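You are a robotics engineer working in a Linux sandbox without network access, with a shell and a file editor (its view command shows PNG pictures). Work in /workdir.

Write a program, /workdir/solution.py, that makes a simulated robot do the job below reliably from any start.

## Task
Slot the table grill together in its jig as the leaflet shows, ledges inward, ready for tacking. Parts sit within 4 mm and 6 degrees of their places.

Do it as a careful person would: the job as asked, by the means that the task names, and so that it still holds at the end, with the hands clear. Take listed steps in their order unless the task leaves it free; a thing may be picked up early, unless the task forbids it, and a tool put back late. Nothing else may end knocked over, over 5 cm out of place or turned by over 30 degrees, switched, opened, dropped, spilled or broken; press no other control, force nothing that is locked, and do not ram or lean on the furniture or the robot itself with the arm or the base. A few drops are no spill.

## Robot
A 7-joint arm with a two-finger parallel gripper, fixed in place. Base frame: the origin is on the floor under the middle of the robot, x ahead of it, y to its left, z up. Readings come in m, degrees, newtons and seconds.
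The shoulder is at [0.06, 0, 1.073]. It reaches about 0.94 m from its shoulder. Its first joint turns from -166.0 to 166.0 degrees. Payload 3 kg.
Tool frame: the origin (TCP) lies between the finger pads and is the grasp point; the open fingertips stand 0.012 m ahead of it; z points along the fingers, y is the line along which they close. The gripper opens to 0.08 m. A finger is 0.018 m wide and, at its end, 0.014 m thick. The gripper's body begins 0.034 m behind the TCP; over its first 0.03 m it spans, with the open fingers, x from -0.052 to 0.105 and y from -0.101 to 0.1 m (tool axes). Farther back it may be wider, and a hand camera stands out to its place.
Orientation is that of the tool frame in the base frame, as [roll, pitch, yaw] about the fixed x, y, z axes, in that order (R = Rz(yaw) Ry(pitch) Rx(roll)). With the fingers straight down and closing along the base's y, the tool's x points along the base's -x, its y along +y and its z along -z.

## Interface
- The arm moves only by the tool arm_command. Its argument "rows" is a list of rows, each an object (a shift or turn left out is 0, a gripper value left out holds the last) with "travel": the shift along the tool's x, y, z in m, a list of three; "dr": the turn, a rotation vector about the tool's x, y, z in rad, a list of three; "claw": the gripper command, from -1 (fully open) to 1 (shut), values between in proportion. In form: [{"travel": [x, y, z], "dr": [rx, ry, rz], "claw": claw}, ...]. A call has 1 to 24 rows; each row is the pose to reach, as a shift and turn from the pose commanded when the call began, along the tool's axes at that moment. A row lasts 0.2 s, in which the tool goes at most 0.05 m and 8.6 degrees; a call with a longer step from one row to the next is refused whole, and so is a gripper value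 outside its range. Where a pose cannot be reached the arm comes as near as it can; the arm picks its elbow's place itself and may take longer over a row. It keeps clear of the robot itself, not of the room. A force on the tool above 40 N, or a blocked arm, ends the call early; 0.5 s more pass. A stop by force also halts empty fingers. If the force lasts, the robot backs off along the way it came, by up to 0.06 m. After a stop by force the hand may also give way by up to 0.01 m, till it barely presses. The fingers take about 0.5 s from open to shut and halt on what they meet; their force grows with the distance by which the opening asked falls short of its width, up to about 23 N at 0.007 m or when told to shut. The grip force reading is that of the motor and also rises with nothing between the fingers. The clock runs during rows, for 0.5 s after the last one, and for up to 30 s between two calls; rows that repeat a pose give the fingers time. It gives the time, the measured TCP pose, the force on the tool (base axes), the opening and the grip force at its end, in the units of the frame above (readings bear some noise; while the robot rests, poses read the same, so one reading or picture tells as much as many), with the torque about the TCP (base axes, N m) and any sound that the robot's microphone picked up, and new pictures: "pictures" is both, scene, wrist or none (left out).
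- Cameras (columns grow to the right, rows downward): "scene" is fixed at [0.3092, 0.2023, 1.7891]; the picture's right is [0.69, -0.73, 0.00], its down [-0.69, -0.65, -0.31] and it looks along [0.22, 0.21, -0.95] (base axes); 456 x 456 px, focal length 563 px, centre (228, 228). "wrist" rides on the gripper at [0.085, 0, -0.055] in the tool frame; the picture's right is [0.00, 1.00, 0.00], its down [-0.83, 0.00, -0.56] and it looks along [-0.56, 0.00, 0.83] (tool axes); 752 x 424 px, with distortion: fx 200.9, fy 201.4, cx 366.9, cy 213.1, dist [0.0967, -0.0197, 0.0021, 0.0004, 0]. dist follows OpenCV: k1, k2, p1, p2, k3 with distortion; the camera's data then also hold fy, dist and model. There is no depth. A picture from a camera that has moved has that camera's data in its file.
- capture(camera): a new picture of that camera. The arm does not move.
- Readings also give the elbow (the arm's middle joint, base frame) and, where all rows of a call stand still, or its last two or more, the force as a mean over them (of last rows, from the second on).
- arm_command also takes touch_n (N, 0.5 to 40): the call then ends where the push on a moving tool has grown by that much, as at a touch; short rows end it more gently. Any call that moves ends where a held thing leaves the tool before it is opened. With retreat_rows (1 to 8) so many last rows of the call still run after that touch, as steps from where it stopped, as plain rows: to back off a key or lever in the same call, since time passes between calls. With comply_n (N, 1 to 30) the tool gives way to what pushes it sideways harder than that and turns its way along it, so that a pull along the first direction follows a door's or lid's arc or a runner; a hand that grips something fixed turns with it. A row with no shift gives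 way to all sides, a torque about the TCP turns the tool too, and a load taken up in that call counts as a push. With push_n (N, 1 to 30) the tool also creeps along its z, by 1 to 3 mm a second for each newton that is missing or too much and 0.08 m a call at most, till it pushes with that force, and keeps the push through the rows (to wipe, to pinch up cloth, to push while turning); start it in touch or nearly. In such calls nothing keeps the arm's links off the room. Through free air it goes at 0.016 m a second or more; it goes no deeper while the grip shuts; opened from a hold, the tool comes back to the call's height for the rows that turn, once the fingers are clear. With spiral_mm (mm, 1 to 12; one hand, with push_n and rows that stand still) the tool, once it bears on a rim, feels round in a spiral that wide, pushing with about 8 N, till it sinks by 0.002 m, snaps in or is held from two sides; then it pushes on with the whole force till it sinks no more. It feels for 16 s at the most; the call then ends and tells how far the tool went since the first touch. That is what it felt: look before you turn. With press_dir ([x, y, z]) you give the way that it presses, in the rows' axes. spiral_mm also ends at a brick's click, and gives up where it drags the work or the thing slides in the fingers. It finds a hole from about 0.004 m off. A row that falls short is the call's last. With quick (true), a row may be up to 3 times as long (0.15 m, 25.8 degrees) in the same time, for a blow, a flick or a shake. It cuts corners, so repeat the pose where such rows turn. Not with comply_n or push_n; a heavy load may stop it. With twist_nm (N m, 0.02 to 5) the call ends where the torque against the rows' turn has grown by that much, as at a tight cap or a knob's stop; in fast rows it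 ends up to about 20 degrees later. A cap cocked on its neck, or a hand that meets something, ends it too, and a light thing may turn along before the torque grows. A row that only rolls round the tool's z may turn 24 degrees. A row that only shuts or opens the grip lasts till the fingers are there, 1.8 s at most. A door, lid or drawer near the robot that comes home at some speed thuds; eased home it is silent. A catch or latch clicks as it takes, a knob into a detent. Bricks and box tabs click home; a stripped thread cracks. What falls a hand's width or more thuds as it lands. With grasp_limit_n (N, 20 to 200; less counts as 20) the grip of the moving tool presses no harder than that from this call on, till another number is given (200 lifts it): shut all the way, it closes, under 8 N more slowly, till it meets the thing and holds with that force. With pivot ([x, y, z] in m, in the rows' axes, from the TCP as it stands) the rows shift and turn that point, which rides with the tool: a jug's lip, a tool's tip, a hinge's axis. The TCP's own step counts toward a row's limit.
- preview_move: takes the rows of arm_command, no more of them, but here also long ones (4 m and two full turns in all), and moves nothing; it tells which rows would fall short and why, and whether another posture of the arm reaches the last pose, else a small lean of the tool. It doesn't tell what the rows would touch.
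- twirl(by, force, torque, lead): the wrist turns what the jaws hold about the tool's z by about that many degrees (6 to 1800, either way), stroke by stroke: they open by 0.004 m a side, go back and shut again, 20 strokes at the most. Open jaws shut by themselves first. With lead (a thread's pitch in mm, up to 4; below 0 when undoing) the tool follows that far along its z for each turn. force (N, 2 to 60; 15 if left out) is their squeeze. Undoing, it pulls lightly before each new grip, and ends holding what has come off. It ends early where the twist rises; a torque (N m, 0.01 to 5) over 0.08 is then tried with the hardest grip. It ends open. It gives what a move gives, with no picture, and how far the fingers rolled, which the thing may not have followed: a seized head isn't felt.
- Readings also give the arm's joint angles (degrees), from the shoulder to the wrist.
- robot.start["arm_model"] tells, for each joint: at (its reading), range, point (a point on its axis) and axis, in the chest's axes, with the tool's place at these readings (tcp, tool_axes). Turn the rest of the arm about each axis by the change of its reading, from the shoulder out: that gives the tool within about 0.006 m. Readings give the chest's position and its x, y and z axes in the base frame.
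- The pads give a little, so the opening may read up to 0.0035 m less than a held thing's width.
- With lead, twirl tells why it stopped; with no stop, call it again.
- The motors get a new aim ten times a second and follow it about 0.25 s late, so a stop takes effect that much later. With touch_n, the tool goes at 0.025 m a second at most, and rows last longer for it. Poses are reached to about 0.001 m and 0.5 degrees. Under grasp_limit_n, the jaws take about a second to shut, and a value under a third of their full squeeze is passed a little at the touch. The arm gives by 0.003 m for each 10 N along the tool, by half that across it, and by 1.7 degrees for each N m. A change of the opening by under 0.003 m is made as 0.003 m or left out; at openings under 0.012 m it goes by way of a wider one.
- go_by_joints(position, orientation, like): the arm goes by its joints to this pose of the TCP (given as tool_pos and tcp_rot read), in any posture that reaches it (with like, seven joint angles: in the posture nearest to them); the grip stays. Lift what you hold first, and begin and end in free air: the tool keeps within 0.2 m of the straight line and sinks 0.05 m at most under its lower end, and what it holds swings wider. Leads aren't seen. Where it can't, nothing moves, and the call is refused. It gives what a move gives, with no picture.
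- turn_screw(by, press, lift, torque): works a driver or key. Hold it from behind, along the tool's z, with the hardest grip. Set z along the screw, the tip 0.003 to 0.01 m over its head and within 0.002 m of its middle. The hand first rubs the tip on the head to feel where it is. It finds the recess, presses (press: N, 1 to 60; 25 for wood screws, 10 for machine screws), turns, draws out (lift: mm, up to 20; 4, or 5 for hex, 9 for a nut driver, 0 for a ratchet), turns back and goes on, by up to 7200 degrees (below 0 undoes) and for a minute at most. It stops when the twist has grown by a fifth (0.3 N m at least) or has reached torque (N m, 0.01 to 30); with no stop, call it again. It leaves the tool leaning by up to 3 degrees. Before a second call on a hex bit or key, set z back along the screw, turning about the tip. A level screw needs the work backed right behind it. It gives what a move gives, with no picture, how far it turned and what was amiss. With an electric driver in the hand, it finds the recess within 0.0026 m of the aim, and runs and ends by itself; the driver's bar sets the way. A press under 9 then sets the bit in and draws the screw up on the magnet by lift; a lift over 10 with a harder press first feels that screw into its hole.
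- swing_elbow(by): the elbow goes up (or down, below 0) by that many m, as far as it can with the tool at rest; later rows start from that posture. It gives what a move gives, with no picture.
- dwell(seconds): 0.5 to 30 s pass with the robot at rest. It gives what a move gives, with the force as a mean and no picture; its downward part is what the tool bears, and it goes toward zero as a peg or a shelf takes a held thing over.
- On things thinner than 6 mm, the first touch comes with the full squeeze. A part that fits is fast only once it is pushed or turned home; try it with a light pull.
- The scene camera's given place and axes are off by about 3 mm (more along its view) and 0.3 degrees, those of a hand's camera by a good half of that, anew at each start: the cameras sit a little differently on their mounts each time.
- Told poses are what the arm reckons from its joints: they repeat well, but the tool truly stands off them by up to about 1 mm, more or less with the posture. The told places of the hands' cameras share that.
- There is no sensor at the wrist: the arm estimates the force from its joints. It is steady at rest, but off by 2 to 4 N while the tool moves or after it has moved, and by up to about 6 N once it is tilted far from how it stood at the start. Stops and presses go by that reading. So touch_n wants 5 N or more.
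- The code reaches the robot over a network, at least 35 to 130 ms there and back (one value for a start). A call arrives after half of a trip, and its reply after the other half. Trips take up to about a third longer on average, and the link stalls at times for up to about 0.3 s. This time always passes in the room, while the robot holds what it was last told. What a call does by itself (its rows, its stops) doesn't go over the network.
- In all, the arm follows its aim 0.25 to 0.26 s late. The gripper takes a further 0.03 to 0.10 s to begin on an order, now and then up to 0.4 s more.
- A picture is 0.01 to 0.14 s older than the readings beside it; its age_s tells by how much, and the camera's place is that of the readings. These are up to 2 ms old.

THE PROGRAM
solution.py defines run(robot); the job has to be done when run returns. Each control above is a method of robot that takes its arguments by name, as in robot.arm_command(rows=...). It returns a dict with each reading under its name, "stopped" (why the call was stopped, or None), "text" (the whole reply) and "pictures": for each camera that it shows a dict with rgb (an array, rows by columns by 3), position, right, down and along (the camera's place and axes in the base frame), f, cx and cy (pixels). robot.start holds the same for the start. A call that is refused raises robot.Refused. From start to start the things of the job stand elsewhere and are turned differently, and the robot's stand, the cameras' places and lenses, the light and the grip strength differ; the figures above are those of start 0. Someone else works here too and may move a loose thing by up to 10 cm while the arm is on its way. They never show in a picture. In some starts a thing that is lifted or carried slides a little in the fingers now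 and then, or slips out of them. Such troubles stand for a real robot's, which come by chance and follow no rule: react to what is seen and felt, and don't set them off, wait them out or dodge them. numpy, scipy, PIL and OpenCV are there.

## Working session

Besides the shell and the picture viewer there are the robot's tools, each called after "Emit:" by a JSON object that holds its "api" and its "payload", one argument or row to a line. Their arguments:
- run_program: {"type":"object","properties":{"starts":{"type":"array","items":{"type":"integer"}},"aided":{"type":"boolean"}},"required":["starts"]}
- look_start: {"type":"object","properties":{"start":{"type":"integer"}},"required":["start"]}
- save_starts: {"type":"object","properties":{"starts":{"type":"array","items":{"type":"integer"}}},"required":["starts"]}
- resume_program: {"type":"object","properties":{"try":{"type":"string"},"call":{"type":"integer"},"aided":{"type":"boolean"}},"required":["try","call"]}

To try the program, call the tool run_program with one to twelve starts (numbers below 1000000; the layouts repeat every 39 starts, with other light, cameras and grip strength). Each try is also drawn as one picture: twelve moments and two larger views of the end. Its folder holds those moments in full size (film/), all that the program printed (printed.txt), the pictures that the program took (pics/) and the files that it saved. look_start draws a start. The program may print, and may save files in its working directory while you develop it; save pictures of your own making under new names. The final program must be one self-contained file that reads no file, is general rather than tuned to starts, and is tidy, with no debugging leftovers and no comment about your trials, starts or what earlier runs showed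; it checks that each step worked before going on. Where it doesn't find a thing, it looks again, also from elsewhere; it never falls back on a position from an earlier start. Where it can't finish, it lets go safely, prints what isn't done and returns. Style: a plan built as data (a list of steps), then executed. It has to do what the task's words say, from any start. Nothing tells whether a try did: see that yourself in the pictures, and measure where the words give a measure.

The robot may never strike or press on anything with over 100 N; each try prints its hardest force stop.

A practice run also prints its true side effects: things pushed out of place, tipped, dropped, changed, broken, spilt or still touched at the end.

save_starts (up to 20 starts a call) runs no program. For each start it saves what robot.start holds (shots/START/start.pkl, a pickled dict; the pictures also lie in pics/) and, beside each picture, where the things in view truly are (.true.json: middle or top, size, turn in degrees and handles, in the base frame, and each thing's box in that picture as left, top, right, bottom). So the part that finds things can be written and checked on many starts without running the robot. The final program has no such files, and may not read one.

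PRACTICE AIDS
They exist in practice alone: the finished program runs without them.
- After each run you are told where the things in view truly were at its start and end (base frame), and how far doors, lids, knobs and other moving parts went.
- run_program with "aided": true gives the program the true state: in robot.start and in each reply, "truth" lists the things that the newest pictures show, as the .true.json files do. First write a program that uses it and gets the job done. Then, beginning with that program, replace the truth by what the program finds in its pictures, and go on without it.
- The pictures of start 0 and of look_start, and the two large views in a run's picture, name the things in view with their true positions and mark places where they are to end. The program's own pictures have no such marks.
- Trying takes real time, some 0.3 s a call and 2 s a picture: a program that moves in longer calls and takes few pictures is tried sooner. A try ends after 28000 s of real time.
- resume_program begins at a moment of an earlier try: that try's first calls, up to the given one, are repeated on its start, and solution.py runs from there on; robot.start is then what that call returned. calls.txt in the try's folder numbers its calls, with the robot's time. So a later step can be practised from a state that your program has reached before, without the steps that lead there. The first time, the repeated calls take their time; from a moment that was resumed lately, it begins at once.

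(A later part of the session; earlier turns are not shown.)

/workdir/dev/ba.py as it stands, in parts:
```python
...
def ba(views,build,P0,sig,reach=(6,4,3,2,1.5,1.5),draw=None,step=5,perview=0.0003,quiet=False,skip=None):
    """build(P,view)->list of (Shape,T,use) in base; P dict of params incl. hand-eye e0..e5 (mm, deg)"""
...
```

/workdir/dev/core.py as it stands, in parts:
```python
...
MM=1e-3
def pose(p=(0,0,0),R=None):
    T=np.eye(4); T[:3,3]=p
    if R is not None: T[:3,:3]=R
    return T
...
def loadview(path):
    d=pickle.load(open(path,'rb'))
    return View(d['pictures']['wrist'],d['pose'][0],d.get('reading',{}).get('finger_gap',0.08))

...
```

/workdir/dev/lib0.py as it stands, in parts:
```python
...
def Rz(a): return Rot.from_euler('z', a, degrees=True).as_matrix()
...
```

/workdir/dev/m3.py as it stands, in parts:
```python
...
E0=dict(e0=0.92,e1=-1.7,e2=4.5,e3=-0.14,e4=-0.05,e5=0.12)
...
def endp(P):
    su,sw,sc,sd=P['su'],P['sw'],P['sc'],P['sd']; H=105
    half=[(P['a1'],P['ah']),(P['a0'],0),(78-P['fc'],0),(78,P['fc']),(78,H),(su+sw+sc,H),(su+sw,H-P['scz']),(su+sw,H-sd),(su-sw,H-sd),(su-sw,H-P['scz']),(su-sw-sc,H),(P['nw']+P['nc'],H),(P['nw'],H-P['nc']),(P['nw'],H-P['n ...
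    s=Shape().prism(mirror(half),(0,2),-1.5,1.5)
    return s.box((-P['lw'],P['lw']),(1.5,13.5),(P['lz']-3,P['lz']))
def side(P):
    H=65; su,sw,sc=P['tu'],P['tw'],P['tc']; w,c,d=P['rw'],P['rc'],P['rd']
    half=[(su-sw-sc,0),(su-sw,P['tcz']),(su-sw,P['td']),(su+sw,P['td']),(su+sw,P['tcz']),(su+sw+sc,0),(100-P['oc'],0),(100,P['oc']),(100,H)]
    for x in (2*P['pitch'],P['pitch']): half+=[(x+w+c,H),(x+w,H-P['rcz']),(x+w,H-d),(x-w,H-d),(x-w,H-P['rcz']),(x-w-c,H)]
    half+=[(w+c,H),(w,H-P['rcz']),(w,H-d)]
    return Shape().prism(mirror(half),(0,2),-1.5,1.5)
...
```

```bash
cd /workdir; cat > dev/m5.py <<'EOF'
from ba import *
import m3
from m3 import E0,endp,side
D=dict(m3.P,sw=1.8,a1=30,a0=46,lw=35,lz=45,tw=1.8,oc=4,rw=5.4,rc=1,rcz=2)
e,s=endp(D),side(D)
def T(P,k,yaw): 
    return pose(Rz(45)@np.array([675.3,-60.4,740])*MM,Rz(45))@pose(np.array([P[k+'u'],P[k+'v'],P[k+'z']])*MM,Rz(yaw+P[k+'y'])@Rot.from_euler('xy',[P[k+'l'],P[k+'p']],degrees=True).as_matrix())
def go(names,parts,draw=None):
    P=dict(E0); sig={}
    for k,m,yaw,u,v,z in parts:
        P.update({k+'u':u,k+'v':v,k+'z':z,k+'y':0,k+'l':0,k+'p':0}); sig.update({k+'u':1,k+'v':1,k+'z':1,k+'y':0.5,k+'l':2,k+'p':0.5})
    def build(P,v): return [(m,T(P,k,yaw),1) for k,m,yaw,*_ in parts]
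    build.byview=False
    print(names); ba([loadview(f'runs/008_start0/{n}.pkl') for n in names],build,P,sig,reach=(10,8,8,6,4,3,2,2),step=3,draw=draw)
A=('A',e,0,0,-80,8);Bp=('B',e,180,0,80,8)
go(['end1_c','end2_b'],[A])
go(['end2_c'],[A,Bp])
go(['side1_b'],[A,Bp])
go(['side1_c','side2_b'],[A,Bp,('S',s,90,60,0,78)],draw=[0,1])
a=cv2.imread('v/a.png')
L=lambda n: cv2.resize(loadview(f'runs/008_start0/{n}.pkl').pic['rgb'][:,:,::-1],(600,338))
cv2.imwrite('v/a.png',np.vstack([a,np.hstack([L('rodA_a'),L('rodA_b'),L('end1_b')]),np.hstack([L('side1_b'),L('h2_a'),L('h2_b')])]))
EOF
python3 dev/m5.py | grep -v '^dv\|^ \[' | sed 's/±[0-9.]*//g'
```

```text
['end1_c', 'end2_b']
rms 0.617974104283309 inl 0.6633663366336634
Au=0.52, Av=-79.06, Az=8.69, Ay=0.78, Al=-0.81, Ap=-1.19
['end2_c']
rms 0.469585205047846 inl 0.7508571428571429
Au=0.00, Av=-80.02, Az=8.31, Ay=0.13, Al=-2.14, Ap=-0.06, Bu=-1.90, Bv=80.12, Bz=7.62, By=2.77, Bl=-0.98, Bp=0.52
['side1_b']
rms 0.47048313406133946 inl 0.6337662337662338
Au=0.49, Av=-78.76, Az=10.41, Ay=-0.93, Al=0.66, Ap=-1.00, Bu=0.41, Bv=80.32, Bz=7.89, By=-0.04, Bl=-3.28, Bp=0.09
['side1_c', 'side2_b']
rms 0.41660063471926795 inl 0.6838012958963283
Au=0.21, Av=-78.66, Az=13.22, Ay=-1.08, Al=0.65, Ap=0.20, Bu=-0.01, Bv=80.41, Bz=7.46, By=-0.05, Bl=-3.11, Bp=-0.05, Su=60.24, Sv=0.09, Sz=77.65, Sy=-0.00, Sl=-0.19, Sp=-0.06
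```

View /workdir/v/a.png

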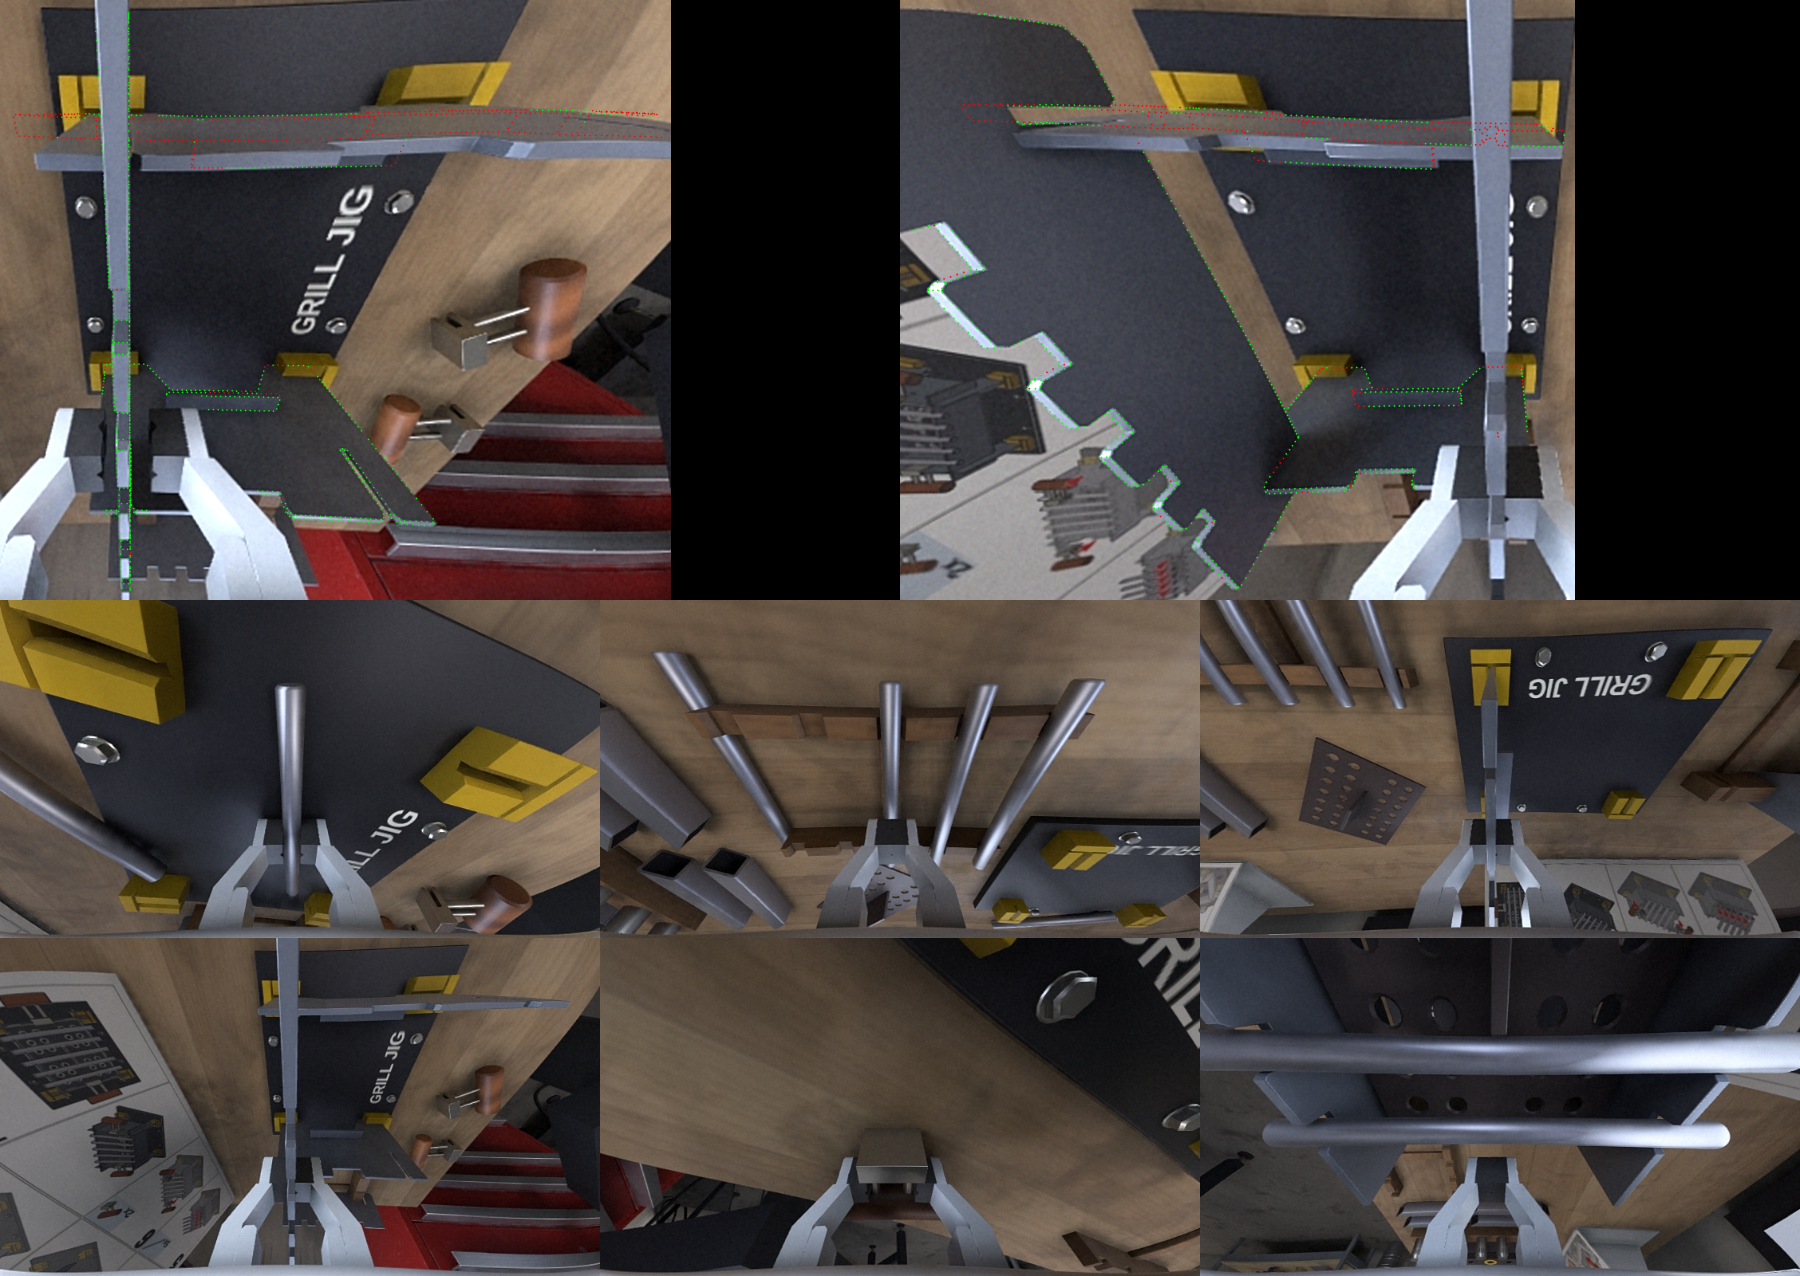

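```bash
cd /workdir; ls; ls dev; cat dev/lib0.py; cat dev/core.py
```

```text
dev
pics
runs
shots
solution.py
start0
v
ba.py
core.py
geo.py
lay.py
lib0.py
m1.py
m2.py
m3.py
m4.py
m5.py
import numpy as np, pickle, cv2
from scipy.spatial.transform import Rotation as Rot

def rot_of(r): return Rot.from_euler('xyz', r['tcp_rot'], degrees=True).as_matrix()
def Rz(a): return Rot.from_euler('z', a, degrees=True).as_matrix()
def Ry(a): return Rot.from_euler('y', a, degrees=True).as_matrix()
def Rx(a): return Rot.from_euler('x', a, degrees=True).as_matrix()
DOWN = np.diag([-1., 1., -1.])
def down(yaw, pitch=0, roll=0): return Rz(yaw) @ DOWN @ Ry(pitch) @ Rx(roll)
def split(p, R):
    z = R[:, 2]; ax = np.cross([0, 0, -1.], z); n = np.linalg.norm(ax)
    tilt = ax / n * np.arctan2(n, -z[2]) if n > 1e-9 else np.zeros(3)
    F = Rot.from_rotvec(-tilt).as_matrix() @ R @ DOWN
    az = np.degrees(np.arctan2(p[1], p[0] - 0.06))
    yaw = az + (np.degrees(np.arctan2(F[1, 0], F[0, 0])) - az + 135) % 360 - 135
    return tilt, yaw

KNOWN = 't,tool_pos,tcp_rot,wrist_force,mean force,wrist_torque,finger_gap,grasp_force,joint angles,elbow,chest position,chest axes'.split(',') + ["joints allow a turn about the tool's z of"]
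class Arm:
    def __init__(s, robot):
        s.robot = robot; s.r = robot.start; s.n = 0; s.verbose = True; s.cp = s.p; s.cR = s.R
    @property
    def p(s): return np.array(s.r['tool_pos'])
    @property
    def R(s): return rot_of(s.r)
    def log(s, tag, p=None, R=None):
        if p is None: p, R = s.p, s.R
        print(tag, 't', s.r['t'], 'err', np.round((s.p - p) * 1000, 1), np.round(np.degrees(Rot.from_matrix(s.R @ R.T).as_rotvec()), 2), s.r['stopped'], s.r['wrist_force'], s.r['finger_gap'], s.r['grasp_force'], [l for l in s.r['text'].split('\n') if l.split(':')[0] not in KNOWN])
    def move(s, p, R=None, claw=None, step=0.04, astep=7.5, hold=0, **kw):
        p = np.array(p, float)
        if R is None: R = s.cR
        for _ in range(5):
            p0, R0 = s.cp, s.cR
            (t0, y0), (t1, y1) = split(p0, R0), split(p, R)
            n = int(max(1, np.ceil(np.linalg.norm(p - p0) / step), np.ceil((abs(y1 - y0) + np.degrees(np.linalg.norm(t1 - t0))) / astep)))
            rows = []
            for i in range(1, min(n, 22) + 1):
                k = i / n
                Ri = Rot.from_rotvec(t0 + k * (t1 - t0)).as_matrix() @ Rz(y0 + k * (y1 - y0)) @ DOWN
                row = {'travel': (R0.T @ (p - p0) * k).tolist(), 'dr': Rot.from_matrix(R0.T @ Ri).as_rotvec().tolist()}
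                if claw is not None: row['claw'] = claw
                rows.append(row)
            rows += [rows[-1]] * hold
            s.r = s.robot.arm_command(rows=rows, **kw)
            s.cp, s.cR = p0 + k * (p - p0), Ri
            if s.r['stopped'] or np.linalg.norm(s.cp - s.p) > 0.004: s.cp, s.cR = s.p, s.R
            if n <= 22 or s.r['stopped']: break
        if s.verbose: s.log('move', p, R)
        return s.r
    def grip(s, gap, **kw):
        s.r = s.robot.arm_command(rows=[{'claw': float(1 - gap / 0.04)}] * 2, **kw)
        if s.verbose: s.log('grip')
    def snap(s, name, cam='wrist'):
        r = s.robot.capture(camera=cam)
        d = {k: v for k, v in r.items()}
        d['pose'] = (s.p, s.R); d['reading'] = {k: v for k, v in s.r.items() if k != 'pictures'}
        pickle.dump(d, open(f'{name}.pkl', 'wb'))
        return r
import numpy as np, cv2, pickle
from scipy.spatial.transform import Rotation as Rot
np.set_printoptions(suppress=True,precision=3,linewidth=170)
MM=1e-3
def pose(p=(0,0,0),R=None):
    T=np.eye(4); T[:3,3]=p
    if R is not None: T[:3,:3]=R
    return T
def nudge(x): return pose(x[:3],Rot.from_rotvec(x[3:6]).as_matrix())
def apply(T,P): return P@T[:3,:3].T+T[:3,3]
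inv=np.linalg.inv
def Rz(a): return Rot.from_euler('z', a, degrees=True).as_matrix()
def unit(v): return v/np.maximum(np.linalg.norm(v,axis=-1,keepdims=True),1e-12)
CAM=pose((0.085,0,-0.0553),np.array([[0,-0.8270,-0.5622],[1,0,0],[0,-0.5622,0.8270]]))
CAM[:3,:3]=Rot.from_matrix(CAM[:3,:3]).as_matrix()

class View:
    def __init__(s,pic,tool_pos=None,gap=0.08):
        s.pic=pic; s.gap=gap
        s.img=np.sqrt(pic['rgb'].astype(np.float32)+8)*16
        C=Rot.from_matrix(np.array([pic['right'],pic['down'],pic['along']]).T).as_matrix()
        s.tool=pose(tool_pos,C@CAM[:3,:3].T)
        s.f=np.array([pic['f'],pic.get('fy',pic['f'])]); s.c=np.array([pic['cx'],pic['cy']]); s.dist=pic.get('dist',np.zeros(5))
    def pix(s,Q):
        z=np.maximum(Q[...,2],1e-4); x=Q[...,0]/z; y=Q[...,1]/z
        k1,k2,p1,p2=s.dist[:4]; r2=x*x+y*y; g=1+k1*np.minimum(r2,4.5)+k2*np.minimum(r2,4.5)**2
        return np.stack([x*g+2*p1*x*y+p2*(r2+2*x*x), y*g+p1*(r2+2*y*y)+2*p2*x*y],-1)*s.f+s.c
def loadview(path):
    d=pickle.load(open(path,'rb'))
    return View(d['pictures']['wrist'],d['pose'][0],d.get('reading',{}).get('finger_gap',0.08))

def triangulate(poly):
    idx=list(range(len(poly))); out=[]
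    cr=lambda a,b,c:(b[0]-a[0])*(c[1]-a[1])-(b[1]-a[1])*(c[0]-a[0])
    while len(idx)>3:
        for k in range(len(idx)):
            i,j,l=idx[k-1],idx[k],idx[(k+1)%len(idx)]
            a,b,c=poly[i],poly[j],poly[l]
            if cr(a,b,c)>1e-12 and not any(min(cr(a,b,poly[m]),cr(b,c,poly[m]),cr(c,a,poly[m]))>=-1e-12 for m in idx if m not in (i,j,l)):
                out.append((i,j,l)); idx.pop(k); break
        else: break
    return out+[tuple(idx[:3])]
class Shape:
    def __init__(s): s.edges=[]; s.tris=[]; s.rolls=[]; s.rings=[]
    def prism(s,poly,axes,lo,hi,quiet=False):
        poly=np.array(poly,float)
        if np.sum(poly[:,0]*np.roll(poly[:,1],-1)-poly[:,1]*np.roll(poly[:,0],-1))<0: poly=poly[::-1]
        k=3-axes[0]-axes[1]; n=len(poly)
        A=np.zeros((n,3)); A[:,list(axes)]=poly; B=A.copy(); A[:,k]=lo; B[:,k]=hi; A*=MM; B*=MM
        for i in range(n):
            j=(i+1)%n
            if not quiet: s.edges+=[(A[i],A[j]),(B[i],B[j]),(A[i],B[i])]
            s.tris+=[(A[i],A[j],B[j]),(A[i],B[j],B[i])]
        for t in triangulate(poly): s.tris+=[A[list(t)],B[list(t)]]
        return s
    def box(s,x,y,z,quiet=False): return s.prism([(x[0],y[0]),(x[1],y[0]),(x[1],y[1]),(x[0],y[1])],(0,1),*z,quiet=quiet)
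    def roll(s,a,b,r,ends=True):
        a=np.array(a,float);b=np.array(b,float); k=int(np.argmax(abs(b-a))); ax=[i for i in range(3) if i!=k]
        t=np.arange(12)*np.pi/6
        s.prism(np.c_[a[ax[0]]+0.97*r*np.cos(t),a[ax[1]]+0.97*r*np.sin(t)],ax,a[k],b[k],quiet=True)
        s.rolls.append((a*MM,b*MM,r*MM))
        if ends:
            for e in (a,b): s.ring(e,ax,r)
        return s
    def ring(s,c,ax,r):
        t=np.arange(17)*np.pi/8; P=np.tile(np.array(c,float),(17,1)); P[:,ax[0]]+=r*1.013*np.cos(t); P[:,ax[1]]+=r*1.013*np.sin(t)
        s.edges+=list(zip(P[:-1]*MM,P[1:]*MM))
    def segs(s,eye):
        E=list(s.edges)
        for a,b,r in s.rolls:
            d=unit(b-a); w=eye-a; w=w-(w@d)*d; D=np.linalg.norm(w); w/=D; n=np.cross(d,w); c=min(r/D,1); 
            for sg in (1,-1):
                o=r*(c*w+sg*np.sqrt(1-c*c)*n); E.append((a+o,b+o))
        return np.array(E)
def hidden(P,eye,tris,margin=0.0006):
    tris=np.asarray(tris); D=P-eye; L=np.linalg.norm(D,axis=1); 
    A=tris-eye
    n0=np.cross(A[:,0],A[:,1]);n1=np.cross(A[:,1],A[:,2]);n2=np.cross(A[:,2],A[:,0])
    vol=np.einsum('ij,ij->i',n0,A[:,2]); sg=np.sign(vol)
    a=D@(n0*sg[:,None]).T;b=D@(n1*sg[:,None]).T;c=D@(n2*sg[:,None]).T
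    return ((a>=0)&(b>=0)&(c>=0)&((a+b+c)*(1-margin/L)[:,None]>abs(vol)+1e-18)).any(1)
def fingers(gap):
    s=Shape(); g=gap*500
    for k in (1,-1):
        s.prism([(k*(g-1),13),(k*(g+16),13),(k*(g+17),-8),(k*(g+32),-24),(k*(g+34),-40),(k*(g+10),-40),(k*(g+7),-12),(k*(g-1),-12)],(1,2),-11,11,quiet=True)
    return s
def peaks(view,uv,n,reach):
    o=np.arange(-reach-1,reach+1.01,0.5); t=np.c_[-n[:,1],n[:,0]]
    prof=0
    for k in (-1,0,1):
        Q=(uv[:,None]+o[None,:,None]*n[:,None]+k*t[:,None]).astype(np.float32)
        prof=prof+cv2.remap(view.img,Q[...,0],Q[...,1],cv2.INTER_CUBIC)/3
    g=np.linalg.norm(prof[:,2:]-prof[:,:-2],axis=2)/3**.5; o=o[1:-1]
    l,m,r=g[:,:-2],g[:,1:-1],g[:,2:]
    is_=(m>=l)&(m>r)&(m>3)
    off=o[1:-1]+0.25*(l-r)/np.minimum(l-2*m+r,-1e-6)*is_
    return off,np.where(is_,m,0)
```

```bash
cd /workdir; cat dev/ba.py; cat dev/m2.py; cat dev/geo.py; cat dev/lay.py; cat solution.py | tail -120
```

```text
import sys; sys.path.insert(0,'dev')
from core import *
def ba(views,build,P0,sig,reach=(6,4,3,2,1.5,1.5),draw=None,step=5,perview=0.0003,quiet=False,skip=None):
    """build(P,view)->list of (Shape,T,use) in base; P dict of params incl. hand-eye e0..e5 (mm, deg)"""
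    P=dict(P0); names=[k for k in sig]
    def eye(P,v,i): return pose(dv[i])@v.tool@CAM@nudge(np.r_[[P[f'e{j}']*MM for j in range(3)],np.radians([P[f'e{j}'] for j in range(3,6)])])
    dv=np.zeros((len(views),3))
    for rc in reach:
        rowsJ=[];rowsr=[];rowsw=[];dr=[]
        cache={}
        def B(key,Pk,v):
            kk=(key,v.gap if build.byview else 0,id(v) if build.byview else 0)
            if kk not in cache: cache[kk]=build(Pk,v)
            return cache[kk]
        for i,v in enumerate(views):
            C=eye(P,v,i); items=B(None,P,v)
            tris=np.concatenate([apply(T,np.array(s.tris)) for s,T,u in items if s.tris]+([] if getattr(build,'nofing',0) else [apply(pose(dv[i])@v.tool,np.array(fingers(v.gap).tris))]))
            def segs(items,C): return np.concatenate([apply((pose(dv[i]) if u==2 else np.eye(4))@T,s.segs(apply(inv(T),C[:3,3]))) for s,T,u in items if u])
            E=segs(items,C); Ec=apply(inv(C),E)
            ln=np.linalg.norm(E[:,1]-E[:,0],axis=1)/np.maximum(Ec[:,:,2].mean(1),0.02)*200
            lp=np.linalg.norm(np.diff(v.pix(Ec),axis=1)[:,0],axis=1); ln=np.minimum(ln,lp)
            k=np.where(ln>1.0,np.clip(np.round(ln/step),1,60),0).astype(int)
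            ei=np.repeat(np.arange(len(E)),k); t=np.concatenate([(np.arange(n)+0.5)/n for n in k if n])[:,None]
            X=E[ei,0]*(1-t)+E[ei,1]*t; Q=apply(inv(C),X); uv=v.pix(Q)
            ok=(Q[:,2]>0.01)&(uv[:,0]>8)&(uv[:,0]<744)&(uv[:,1]>8)&(uv[:,1]<398)&(np.hypot(Q[:,0],Q[:,1])<1.7*Q[:,2])
            ok[ok]&=~hidden(X[ok],C[:3,3],tris)
            ei,t,X,uv=ei[ok],t[ok],X[ok],uv[ok]
            tg=unit(v.pix(apply(inv(C),X+1e-4*unit(E[ei,1]-E[ei,0])))-uv); n=np.c_[-tg[:,1],tg[:,0]]
            off,st=peaks(v,uv,n,np.ceil(rc)+1)
            sc=np.minimum(st,40)*np.exp(-0.5*(off/(rc*0.6))**2); j=sc.argmax(1); a=np.arange(len(j)); r=off[a,j]; s_=st[a,j]
            w=(s_>4)*np.minimum(s_/15,1)*(abs(r)<rc)/(1+(r/(0.35*rc))**2)
            J=np.zeros((len(r),len(names)+3*len(views)))
            for m,nm in enumerate(names):
                Pk=dict(P); Pk[nm]+=0.02; Ck=eye(Pk,v,i); Ek=segs(items if nm[0]=='e' and nm[1].isdigit() else B(nm,Pk,v),Ck)
                J[:,m]=((v.pix(apply(inv(Ck),Ek[ei,0]*(1-t)+Ek[ei,1]*t))-uv)*n).sum(1)/0.02
            for m in range(3):
                dv[i,m]+=1e-5; Ck=eye(P,v,i); Ek=segs(items,Ck); dv[i,m]-=1e-5
                J[:,len(names)+3*i+m]=((v.pix(apply(inv(Ck),Ek[ei,0]*(1-t)+Ek[ei,1]*t))-uv)*n).sum(1)/0.01
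            rowsJ.append(J);rowsr.append(r);rowsw.append(w); dr.append((uv,n,r,w))
        J=np.vstack(rowsJ);r=np.concatenate(rowsr);w=np.concatenate(rowsw)/0.8**2
        pri=np.r_[[1/sig[k]**2 for k in names],np.full(3*len(views),1/(perview*1000)**2)]
        x0=np.r_[[P[k]-P0[k] for k in names],dv.ravel()*1000]
        H=J.T@(J*w[:,None])+np.diag(pri); dx=np.linalg.solve(H,J.T@(w*r)-pri*x0)
        for m,nm in enumerate(names): P[nm]+=dx[m]
        dv+=dx[len(names):].reshape(-1,3)*MM
    sd=np.sqrt(np.diag(inv(H)))
    if not quiet:
        print('rms',np.sqrt((w*r*r).sum()/w.sum()),'inl',(w>0.3).mean())
        print(', '.join(f'{k}={P[k]:.2f}±{sd[m]:.2f}' for m,k in enumerate(names))); print('dv',(dv*1000).T)
    if draw is not None:
        ims=[]
        for i in draw:
            v=views[i]; K=4; im=cv2.convertScaleAbs(cv2.resize(v.pic['rgb'][:,:,::-1],None,fx=K,fy=K,interpolation=cv2.INTER_CUBIC),alpha=1.3)
            uv,n,r,w=dr[i]
            for q,rr,ww in zip(uv,r,w): cv2.circle(im,tuple(np.round((q+0.5)*K-0.5).astype(int).tolist()),2,(0,255,0) if ww>0.2 else (0,0,255),-1)
            lo=np.maximum(uv.min(0)-8,0).astype(int)*K; hi=(uv.max(0)+8).astype(int)*K; im=im[lo[1]:hi[1],lo[0]:hi[0]]
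            k=min(900/im.shape[1],600/im.shape[0]); im=cv2.resize(im,None,fx=k,fy=k,interpolation=cv2.INTER_AREA); c=np.zeros((600,900,3),np.uint8); c[:im.shape[0],:im.shape[1]]=im; ims.append(c)
        if len(ims)%2: ims.append(0*ims[0])
        cv2.imwrite('v/a.png',np.vstack([np.hstack(ims[i:i+2]) for i in range(0,len(ims),2)]))
    return P
EYE={f'e{j}':0. for j in range(6)}; EYES={f'e{j}':3 if j<3 else 0.3 for j in range(6)}
from ba import *
def jig(P):
    s=Shape(); s.box((-P['bu'],P['bu']),(-P['bv'],P['bv']),(0,P['bz']))
    h=P['h'];z=P['bz']
    for a in (1,-1):
        for b in (1,-1):
            for k in (1,-1):
                y=b*P['sv']
                s.prism([(y+k*P['w'],z),(y+k*P['g'],z),(y+k*P['g'],h-P['cz']),(y+k*P['c'],h),(y+k*P['w'],h)],(1,2),*sorted((a*P['u0'],a*P['u1'])))
            s.prism([(a*P['u2'],z),(a*P['u1'],z),(a*P['u1'],h-P['cz2']),(a*P['u3'],h),(a*P['u2'],h)],(0,2),y-P['w'],y+P['w'])
    return s
def build(P,v): return [(jig(P),pose(Rz(45)@np.array([P['u'],P['v'],P['z']])*MM,Rz(45+P['yaw'])),1)]
build.byview=False
P=dict(EYE,u=673,v=-59.5,z=740,yaw=0,bu=95,bv=115,bz=8,h=26,sv=80,w=14,g=2,c=3.6,cz=3,u0=52,u1=78.5,u2=88.5,u3=80.3,cz2=3)
views=[loadview(f'runs/006_start0/k{i}.pkl') for i in range(7)]+[loadview(f'runs/005_start0/j{i}.pkl') for i in range(5)]+[loadview('runs/005_start0/e0.pkl'),loadview('runs/006_start0/h4.pkl'),loadview('runs/006_start0/h2.pkl')]
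sig=dict(EYES,u=5,v=5,z=2,yaw=1,bu=5,bv=5,h=3)
P=ba(views,build,P,sig,reach=(8,8,6,4,3))
sig=dict(EYES,**{k:2 for k in P if k not in EYE})
P=ba(views,build,P,sig,reach=(3,2,2,1.5,1.5),draw=[0,7,10,13])
print()
sig=dict(EYES,**{k:2 for k in P if k not in EYE}); sig['z']=10; sig.update(e0=10,e1=10,e2=10)
P=ba(views,build,P,sig,reach=(3,2,2,1.5,1.5))
print()
for it in range(6):
    P['z']-=0.8;P['e1']-=0.8*0.56;P['e2']+=0.8*0.83
sig['z']=0.001
P=ba(views,build,P,sig,reach=(3,2,2,1.5,1.5),draw=[0,7,10,13])
import numpy as np, cv2, pickle
def load(p):
    d=pickle.load(open(p,'rb')); return list(d['pictures'].values())[0]
def proj(c,P):
    P=np.asarray(P,float)-c['position']
    r=np.array(c['right']);d=np.array(c['down']);a=np.array(c['along'])
    z=P@a; x=(P@r)/z; y=(P@d)/z
    if 'dist' in c:
        k1,k2,p1,p2,k3=c['dist']; r2=x*x+y*y; g=1+k1*r2+k2*r2*r2
        x,y=x*g+2*p1*x*y+p2*(r2+2*x*x), y*g+p1*(r2+2*y*y)+2*p2*x*y
        bad=(z<=0)|(r2>4.5)
        x=np.where(bad,-9,x)
    return np.stack([c['f']*x+c['cx'],c.get('fy',c['f'])*y+c['cy']],-1)
def ortho(c,o,ex,ey,xr,yr,res=0.0002,grid=0.01,gain=1.5):
    xs=np.arange(xr[0],xr[1],res); ys=np.arange(yr[1],yr[0],-res)
    X,Y=np.meshgrid(xs,ys)
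    uv=proj(c,np.array(o)+X[...,None]*np.array(ex)+Y[...,None]*np.array(ey)).astype(np.float32)
    im=cv2.remap(np.ascontiguousarray(c['rgb'][:,:,::-1]),uv[...,0],uv[...,1],cv2.INTER_CUBIC)
    im=cv2.convertScaleAbs(im,alpha=gain)
    if grid:
        ov=im.copy()
        for g in np.arange(np.ceil(xr[0]/grid),xr[1]/grid):
            i=int(round((g*grid-xr[0])/res)); cv2.line(ov,(i,0),(i,len(ys)),(0,255,0),1); cv2.putText(im,f'{g*grid*1000:.0f}',(i+2,12),0,0.4,(0,255,255),1)
        for g in np.arange(np.ceil(yr[0]/grid),yr[1]/grid):
            i=int(round((yr[1]-g*grid)/res)); cv2.line(ov,(0,i),(len(xs),i),(0,255,0),1); cv2.putText(im,f'{g*grid*1000:.0f}',(2,i-2),0,0.4,(0,255,255),1)
        im=cv2.addWeighted(im,0.8,ov,0.2,0)
    return im
import json,numpy as np,cv2
def things(s):
    T={}
    for c in ('scene','wrist'):
        for t in json.load(open(f'shots/{s}/pics/000_{c}.true.json'))['things']:
            T[(t['name'],tuple(t['centre']))]=t
    return list(T.values())
def frame(s):
    T=things(s); e=[t for t in T if t['name']=='end plate']; yaw=e[0]['yaw']; c,sn=np.cos(np.radians(yaw)),np.sin(np.radians(yaw))
    B=np.array([[c,-sn],[sn,c]]); p=min((B.T@np.array(t['centre'][:2]) for t in e),key=lambda q:q[1])
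    return B,B@(p+np.array([0.015,-0.172])),yaw
if __name__=='__main__':
    im=np.full((1000,1600,3),255,np.uint8)
    px=lambda q:(int(700-q[1]*1500),int(520-q[0]*1500))
    col={'grill rod':(200,0,0),'grill handle':(0,100,255),'charcoal plate':(0,150,0)}
    for s in range(39):
        B,J,yaw=frame(s); out=[]
        for t in things(s):
            if 'size' not in t: out.append(t['name']); continue
            q=B.T@(np.array(t['centre'][:2])-J); a=np.radians(t.get('yaw',yaw)-yaw); d=np.array([np.cos(a),np.sin(a)]); n=np.array([-d[1],d[0]])
            sx,sy=t['size'][0]/2,t['size'][1]/2
            pts=np.array([px(q+i*sx*d+j*sy*n) for i,j in((1,1),(1,-1),(-1,-1),(-1,1))])
            cv2.polylines(im,[pts],True,col.get(t['name'],(120,120,120)),1)
            r=np.hypot(t['centre'][0]-0.06,t['centre'][1])
            if t['name']=='grill rod': cv2.putText(im,str(s),px(q),0,0.4,(0,0,255),1)
            if r>0.75 and t['name'] in col or r<0.36: out.append((t['name'][:8],float(round(r,3)),t.get('yaw')))
            if t['name']=='leaflet': out.append(('leaf',np.round(q,3).tolist(),t['yaw']-yaw,t['size']))
        print(s,yaw,np.round(B.T@(J-[0.06,0]),3),out)
    cv2.rectangle(im,px((0.095,0.115)),px((-0.095,-0.115)),(0,0,0),2)
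    cv2.imwrite('v/a.png',im)
import numpy as np, pickle, cv2
from scipy.spatial.transform import Rotation as Rot

def rot_of(r): return Rot.from_euler('xyz', r['tcp_rot'], degrees=True).as_matrix()
def Rz(a): return Rot.from_euler('z', a, degrees=True).as_matrix()
def Ry(a): return Rot.from_euler('y', a, degrees=True).as_matrix()
def Rx(a): return Rot.from_euler('x', a, degrees=True).as_matrix()
DOWN = np.diag([-1., 1., -1.])
def down(yaw, pitch=0, roll=0): return Rz(yaw) @ DOWN @ Ry(pitch) @ Rx(roll)
def split(p, R):
    z = R[:, 2]; ax = np.cross([0, 0, -1.], z); n = np.linalg.norm(ax)
    tilt = ax / n * np.arctan2(n, -z[2]) if n > 1e-9 else np.zeros(3)
    F = Rot.from_rotvec(-tilt).as_matrix() @ R @ DOWN
    az = np.degrees(np.arctan2(p[1], p[0] - 0.06))
    yaw = az + (np.degrees(np.arctan2(F[1, 0], F[0, 0])) - az + 135) % 360 - 135
    return tilt, yaw

KNOWN = 't,tool_pos,tcp_rot,wrist_force,mean force,wrist_torque,finger_gap,grasp_force,joint angles,elbow,chest position,chest axes'.split(',') + ["joints allow a turn about the tool's z of"]
class Arm:
    def __init__(s, robot):
        s.robot = robot; s.r = robot.start; s.n = 0; s.verbose = True; s.cp = s.p; s.cR = s.R
    @property
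    def p(s): return np.array(s.r['tool_pos'])
    @property
    def R(s): return rot_of(s.r)
    def log(s, tag, p=None, R=None):
        if p is None: p, R = s.p, s.R
        print(tag, 't', s.r['t'], 'err', np.round((s.p - p) * 1000, 1), np.round(np.degrees(Rot.from_matrix(s.R @ R.T).as_rotvec()), 2), s.r['stopped'], s.r['wrist_force'], s.r['finger_gap'], s.r['grasp_force'], [l for l in s.r['text'].split('\n') if l.split(':')[0] not in KNOWN])
    def move(s, p, R=None, claw=None, step=0.04, astep=7.5, hold=0, **kw):
        p = np.array(p, float)
        if R is None: R = s.cR
        for _ in range(5):
            p0, R0 = s.cp, s.cR
            (t0, y0), (t1, y1) = split(p0, R0), split(p, R)
            n = int(max(1, np.ceil(np.linalg.norm(p - p0) / step), np.ceil((abs(y1 - y0) + np.degrees(np.linalg.norm(t1 - t0))) / astep)))
            rows = []
            for i in range(1, min(n, 22) + 1):
                k = i / n
                Ri = Rot.from_rotvec(t0 + k * (t1 - t0)).as_matrix() @ Rz(y0 + k * (y1 - y0)) @ DOWN
                row = {'travel': (R0.T @ (p - p0) * k).tolist(), 'dr': Rot.from_matrix(R0.T @ Ri).as_rotvec().tolist()}
                if claw is not None: row['claw'] = claw
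                rows.append(row)
            rows += [rows[-1]] * hold
            s.r = s.robot.arm_command(rows=rows, **kw)
            s.cp, s.cR = p0 + k * (p - p0), Ri
            if s.r['stopped'] or np.linalg.norm(s.cp - s.p) > 0.004: s.cp, s.cR = s.p, s.R
            if n <= 22 or s.r['stopped']: break
        if s.verbose: s.log('move', p, R)
        return s.r
    def grip(s, gap, **kw):
        s.r = s.robot.arm_command(rows=[{'claw': float(1 - gap / 0.04)}] * 2, **kw)
        if s.verbose: s.log('grip')
    def snap(s, name, cam='wrist'):
        r = s.robot.capture(camera=cam)
        d = {k: v for k, v in r.items()}
        d['pose'] = (s.p, s.R); d['reading'] = {k: v for k, v in s.r.items() if k != 'pictures'}
        pickle.dump(d, open(f'{name}.pkl', 'wb'))
        return r

def run(robot):
    np.set_printoptions(suppress=True, precision=2)
    a = Arm(robot)
    B = Rz(45)
    J = B @ np.array([0.6749, -0.0602, 0.74])
    def P(u, v, z): return J + B @ np.array([u, v, z]) / 1000
    def Q(x, y, z): return B.T @ (np.array([x, y, z]) - J) * 1000
    def quiet(f, *k, **kw):
        a.verbose = False; f(*k, **kw); a.verbose = True
    def carry(name, src, ysrc, dst, ydst, gap, rel, lift=190, pre=20, pitch=0):
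        print('==', name)
        src = np.array(src, float); dst = np.array(dst, float)
        quiet(a.move, [a.cp[0], a.cp[1], 0.74 + lift / 1000])
        quiet(a.move, P(src[0], src[1], lift), down(45 + ysrc, pitch), claw=1 - gap / 40)
        quiet(a.move, P(*(src + [0, 0, 25])))
        a.move(P(*src), touch_n=6)
        a.grip(0); a.snap(name + '_a')
        a.move(P(*(src + [0, 0, 30])), step=0.01)
        quiet(a.move, P(src[0], src[1], lift))
        quiet(a.move, P(dst[0], dst[1], lift), down(45 + ydst))
        a.move(P(*(dst + [0, 0, pre])), hold=1); a.snap(name + '_b')
        a.move(P(*dst), touch_n=10, step=0.004)
        a.grip(rel / 1000)
        a.move(P(*(dst + [0, 0, 40])), step=0.01); a.snap(name + '_c')
    a.move(P(-170, -60, 200), down(45), claw=0.5)
    a.move(P(-200, -100, 30))
    a.move(P(-200, -100, 5), touch_n=6, step=0.002); print(a.p, a.r['text'])
    a.grip(0.02); print(a.p)
    r = Q(0.528, 0.421, 0.761); carry('rodA', r, 153 - 45, (-125, -235, 28.5), 0, 30, 20)
    r = Q(0.609, 0.509, 0.759); carry('rodB', r, 177 - 45, (-125, -275, 28.5), 0, 30, 20)
    carry('end1', (-20, 160, 6 + 84), 0, (0, -80, 8 + 84), 0, 14, 14, lift=220, pre=20)
    carry('end2', (-20, 203, 6 + 84), 0, (0, 80, 8 + 84), 180, 14, 14, lift=220, pre=20)
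    carry('side1', (-20, 254, 6 + 44), 0, (60, 0, 48 + 44), 90, 14, 14, lift=220, pre=72)
    carry('side2', (-20, 297, 6 + 44), 0, (-60, 0, 48 + 44), 90, 14, 14, lift=220, pre=72)
    r = Q(0.758, 0.3095, 0.74 + 0.028); carry('char', r, 8 - 45, (0, 0, 53 + 28), 90, 20, 14, lift=220, pre=70)
    carry('rod1', (-125, -155, 24), 0, (0, 0, 109 + 4), 0, 20, 15)
    carry('rod2', (-125, -195, 24), 0, (0, 28, 109 + 4), 0, 20, 15)
    carry('rod3', (-125, -235, 24), 0, (0, -28, 109 + 4), 0, 20, 15)
    carry('rod4', (-125, -275, 24), 0, (0, 56, 109 + 4), 0, 20, 15)
    r = Q(0.661, 0.105, 0.753); carry('rod5', r, 0, (0, -56, 109 + 8), 0, 20, 15)
    for name, x, y, yaw, v, yd in (('h1', 0.287, 0.4073, 55, 1, 90), ('h2', 0.3648, 0.3334, -104.5, -1, -90)):
        c = np.array([x, y, 0.755]) + Rz(yaw) @ [-0.024 + 0.0195, 0, 0]
        carry(name, Q(*c), yaw - 45, (0, v * 99.5, 89 + 15), yd, 40, 36, pre=30)
    a.move(P(0, 0, 220), down(45)); a.snap('final')
```

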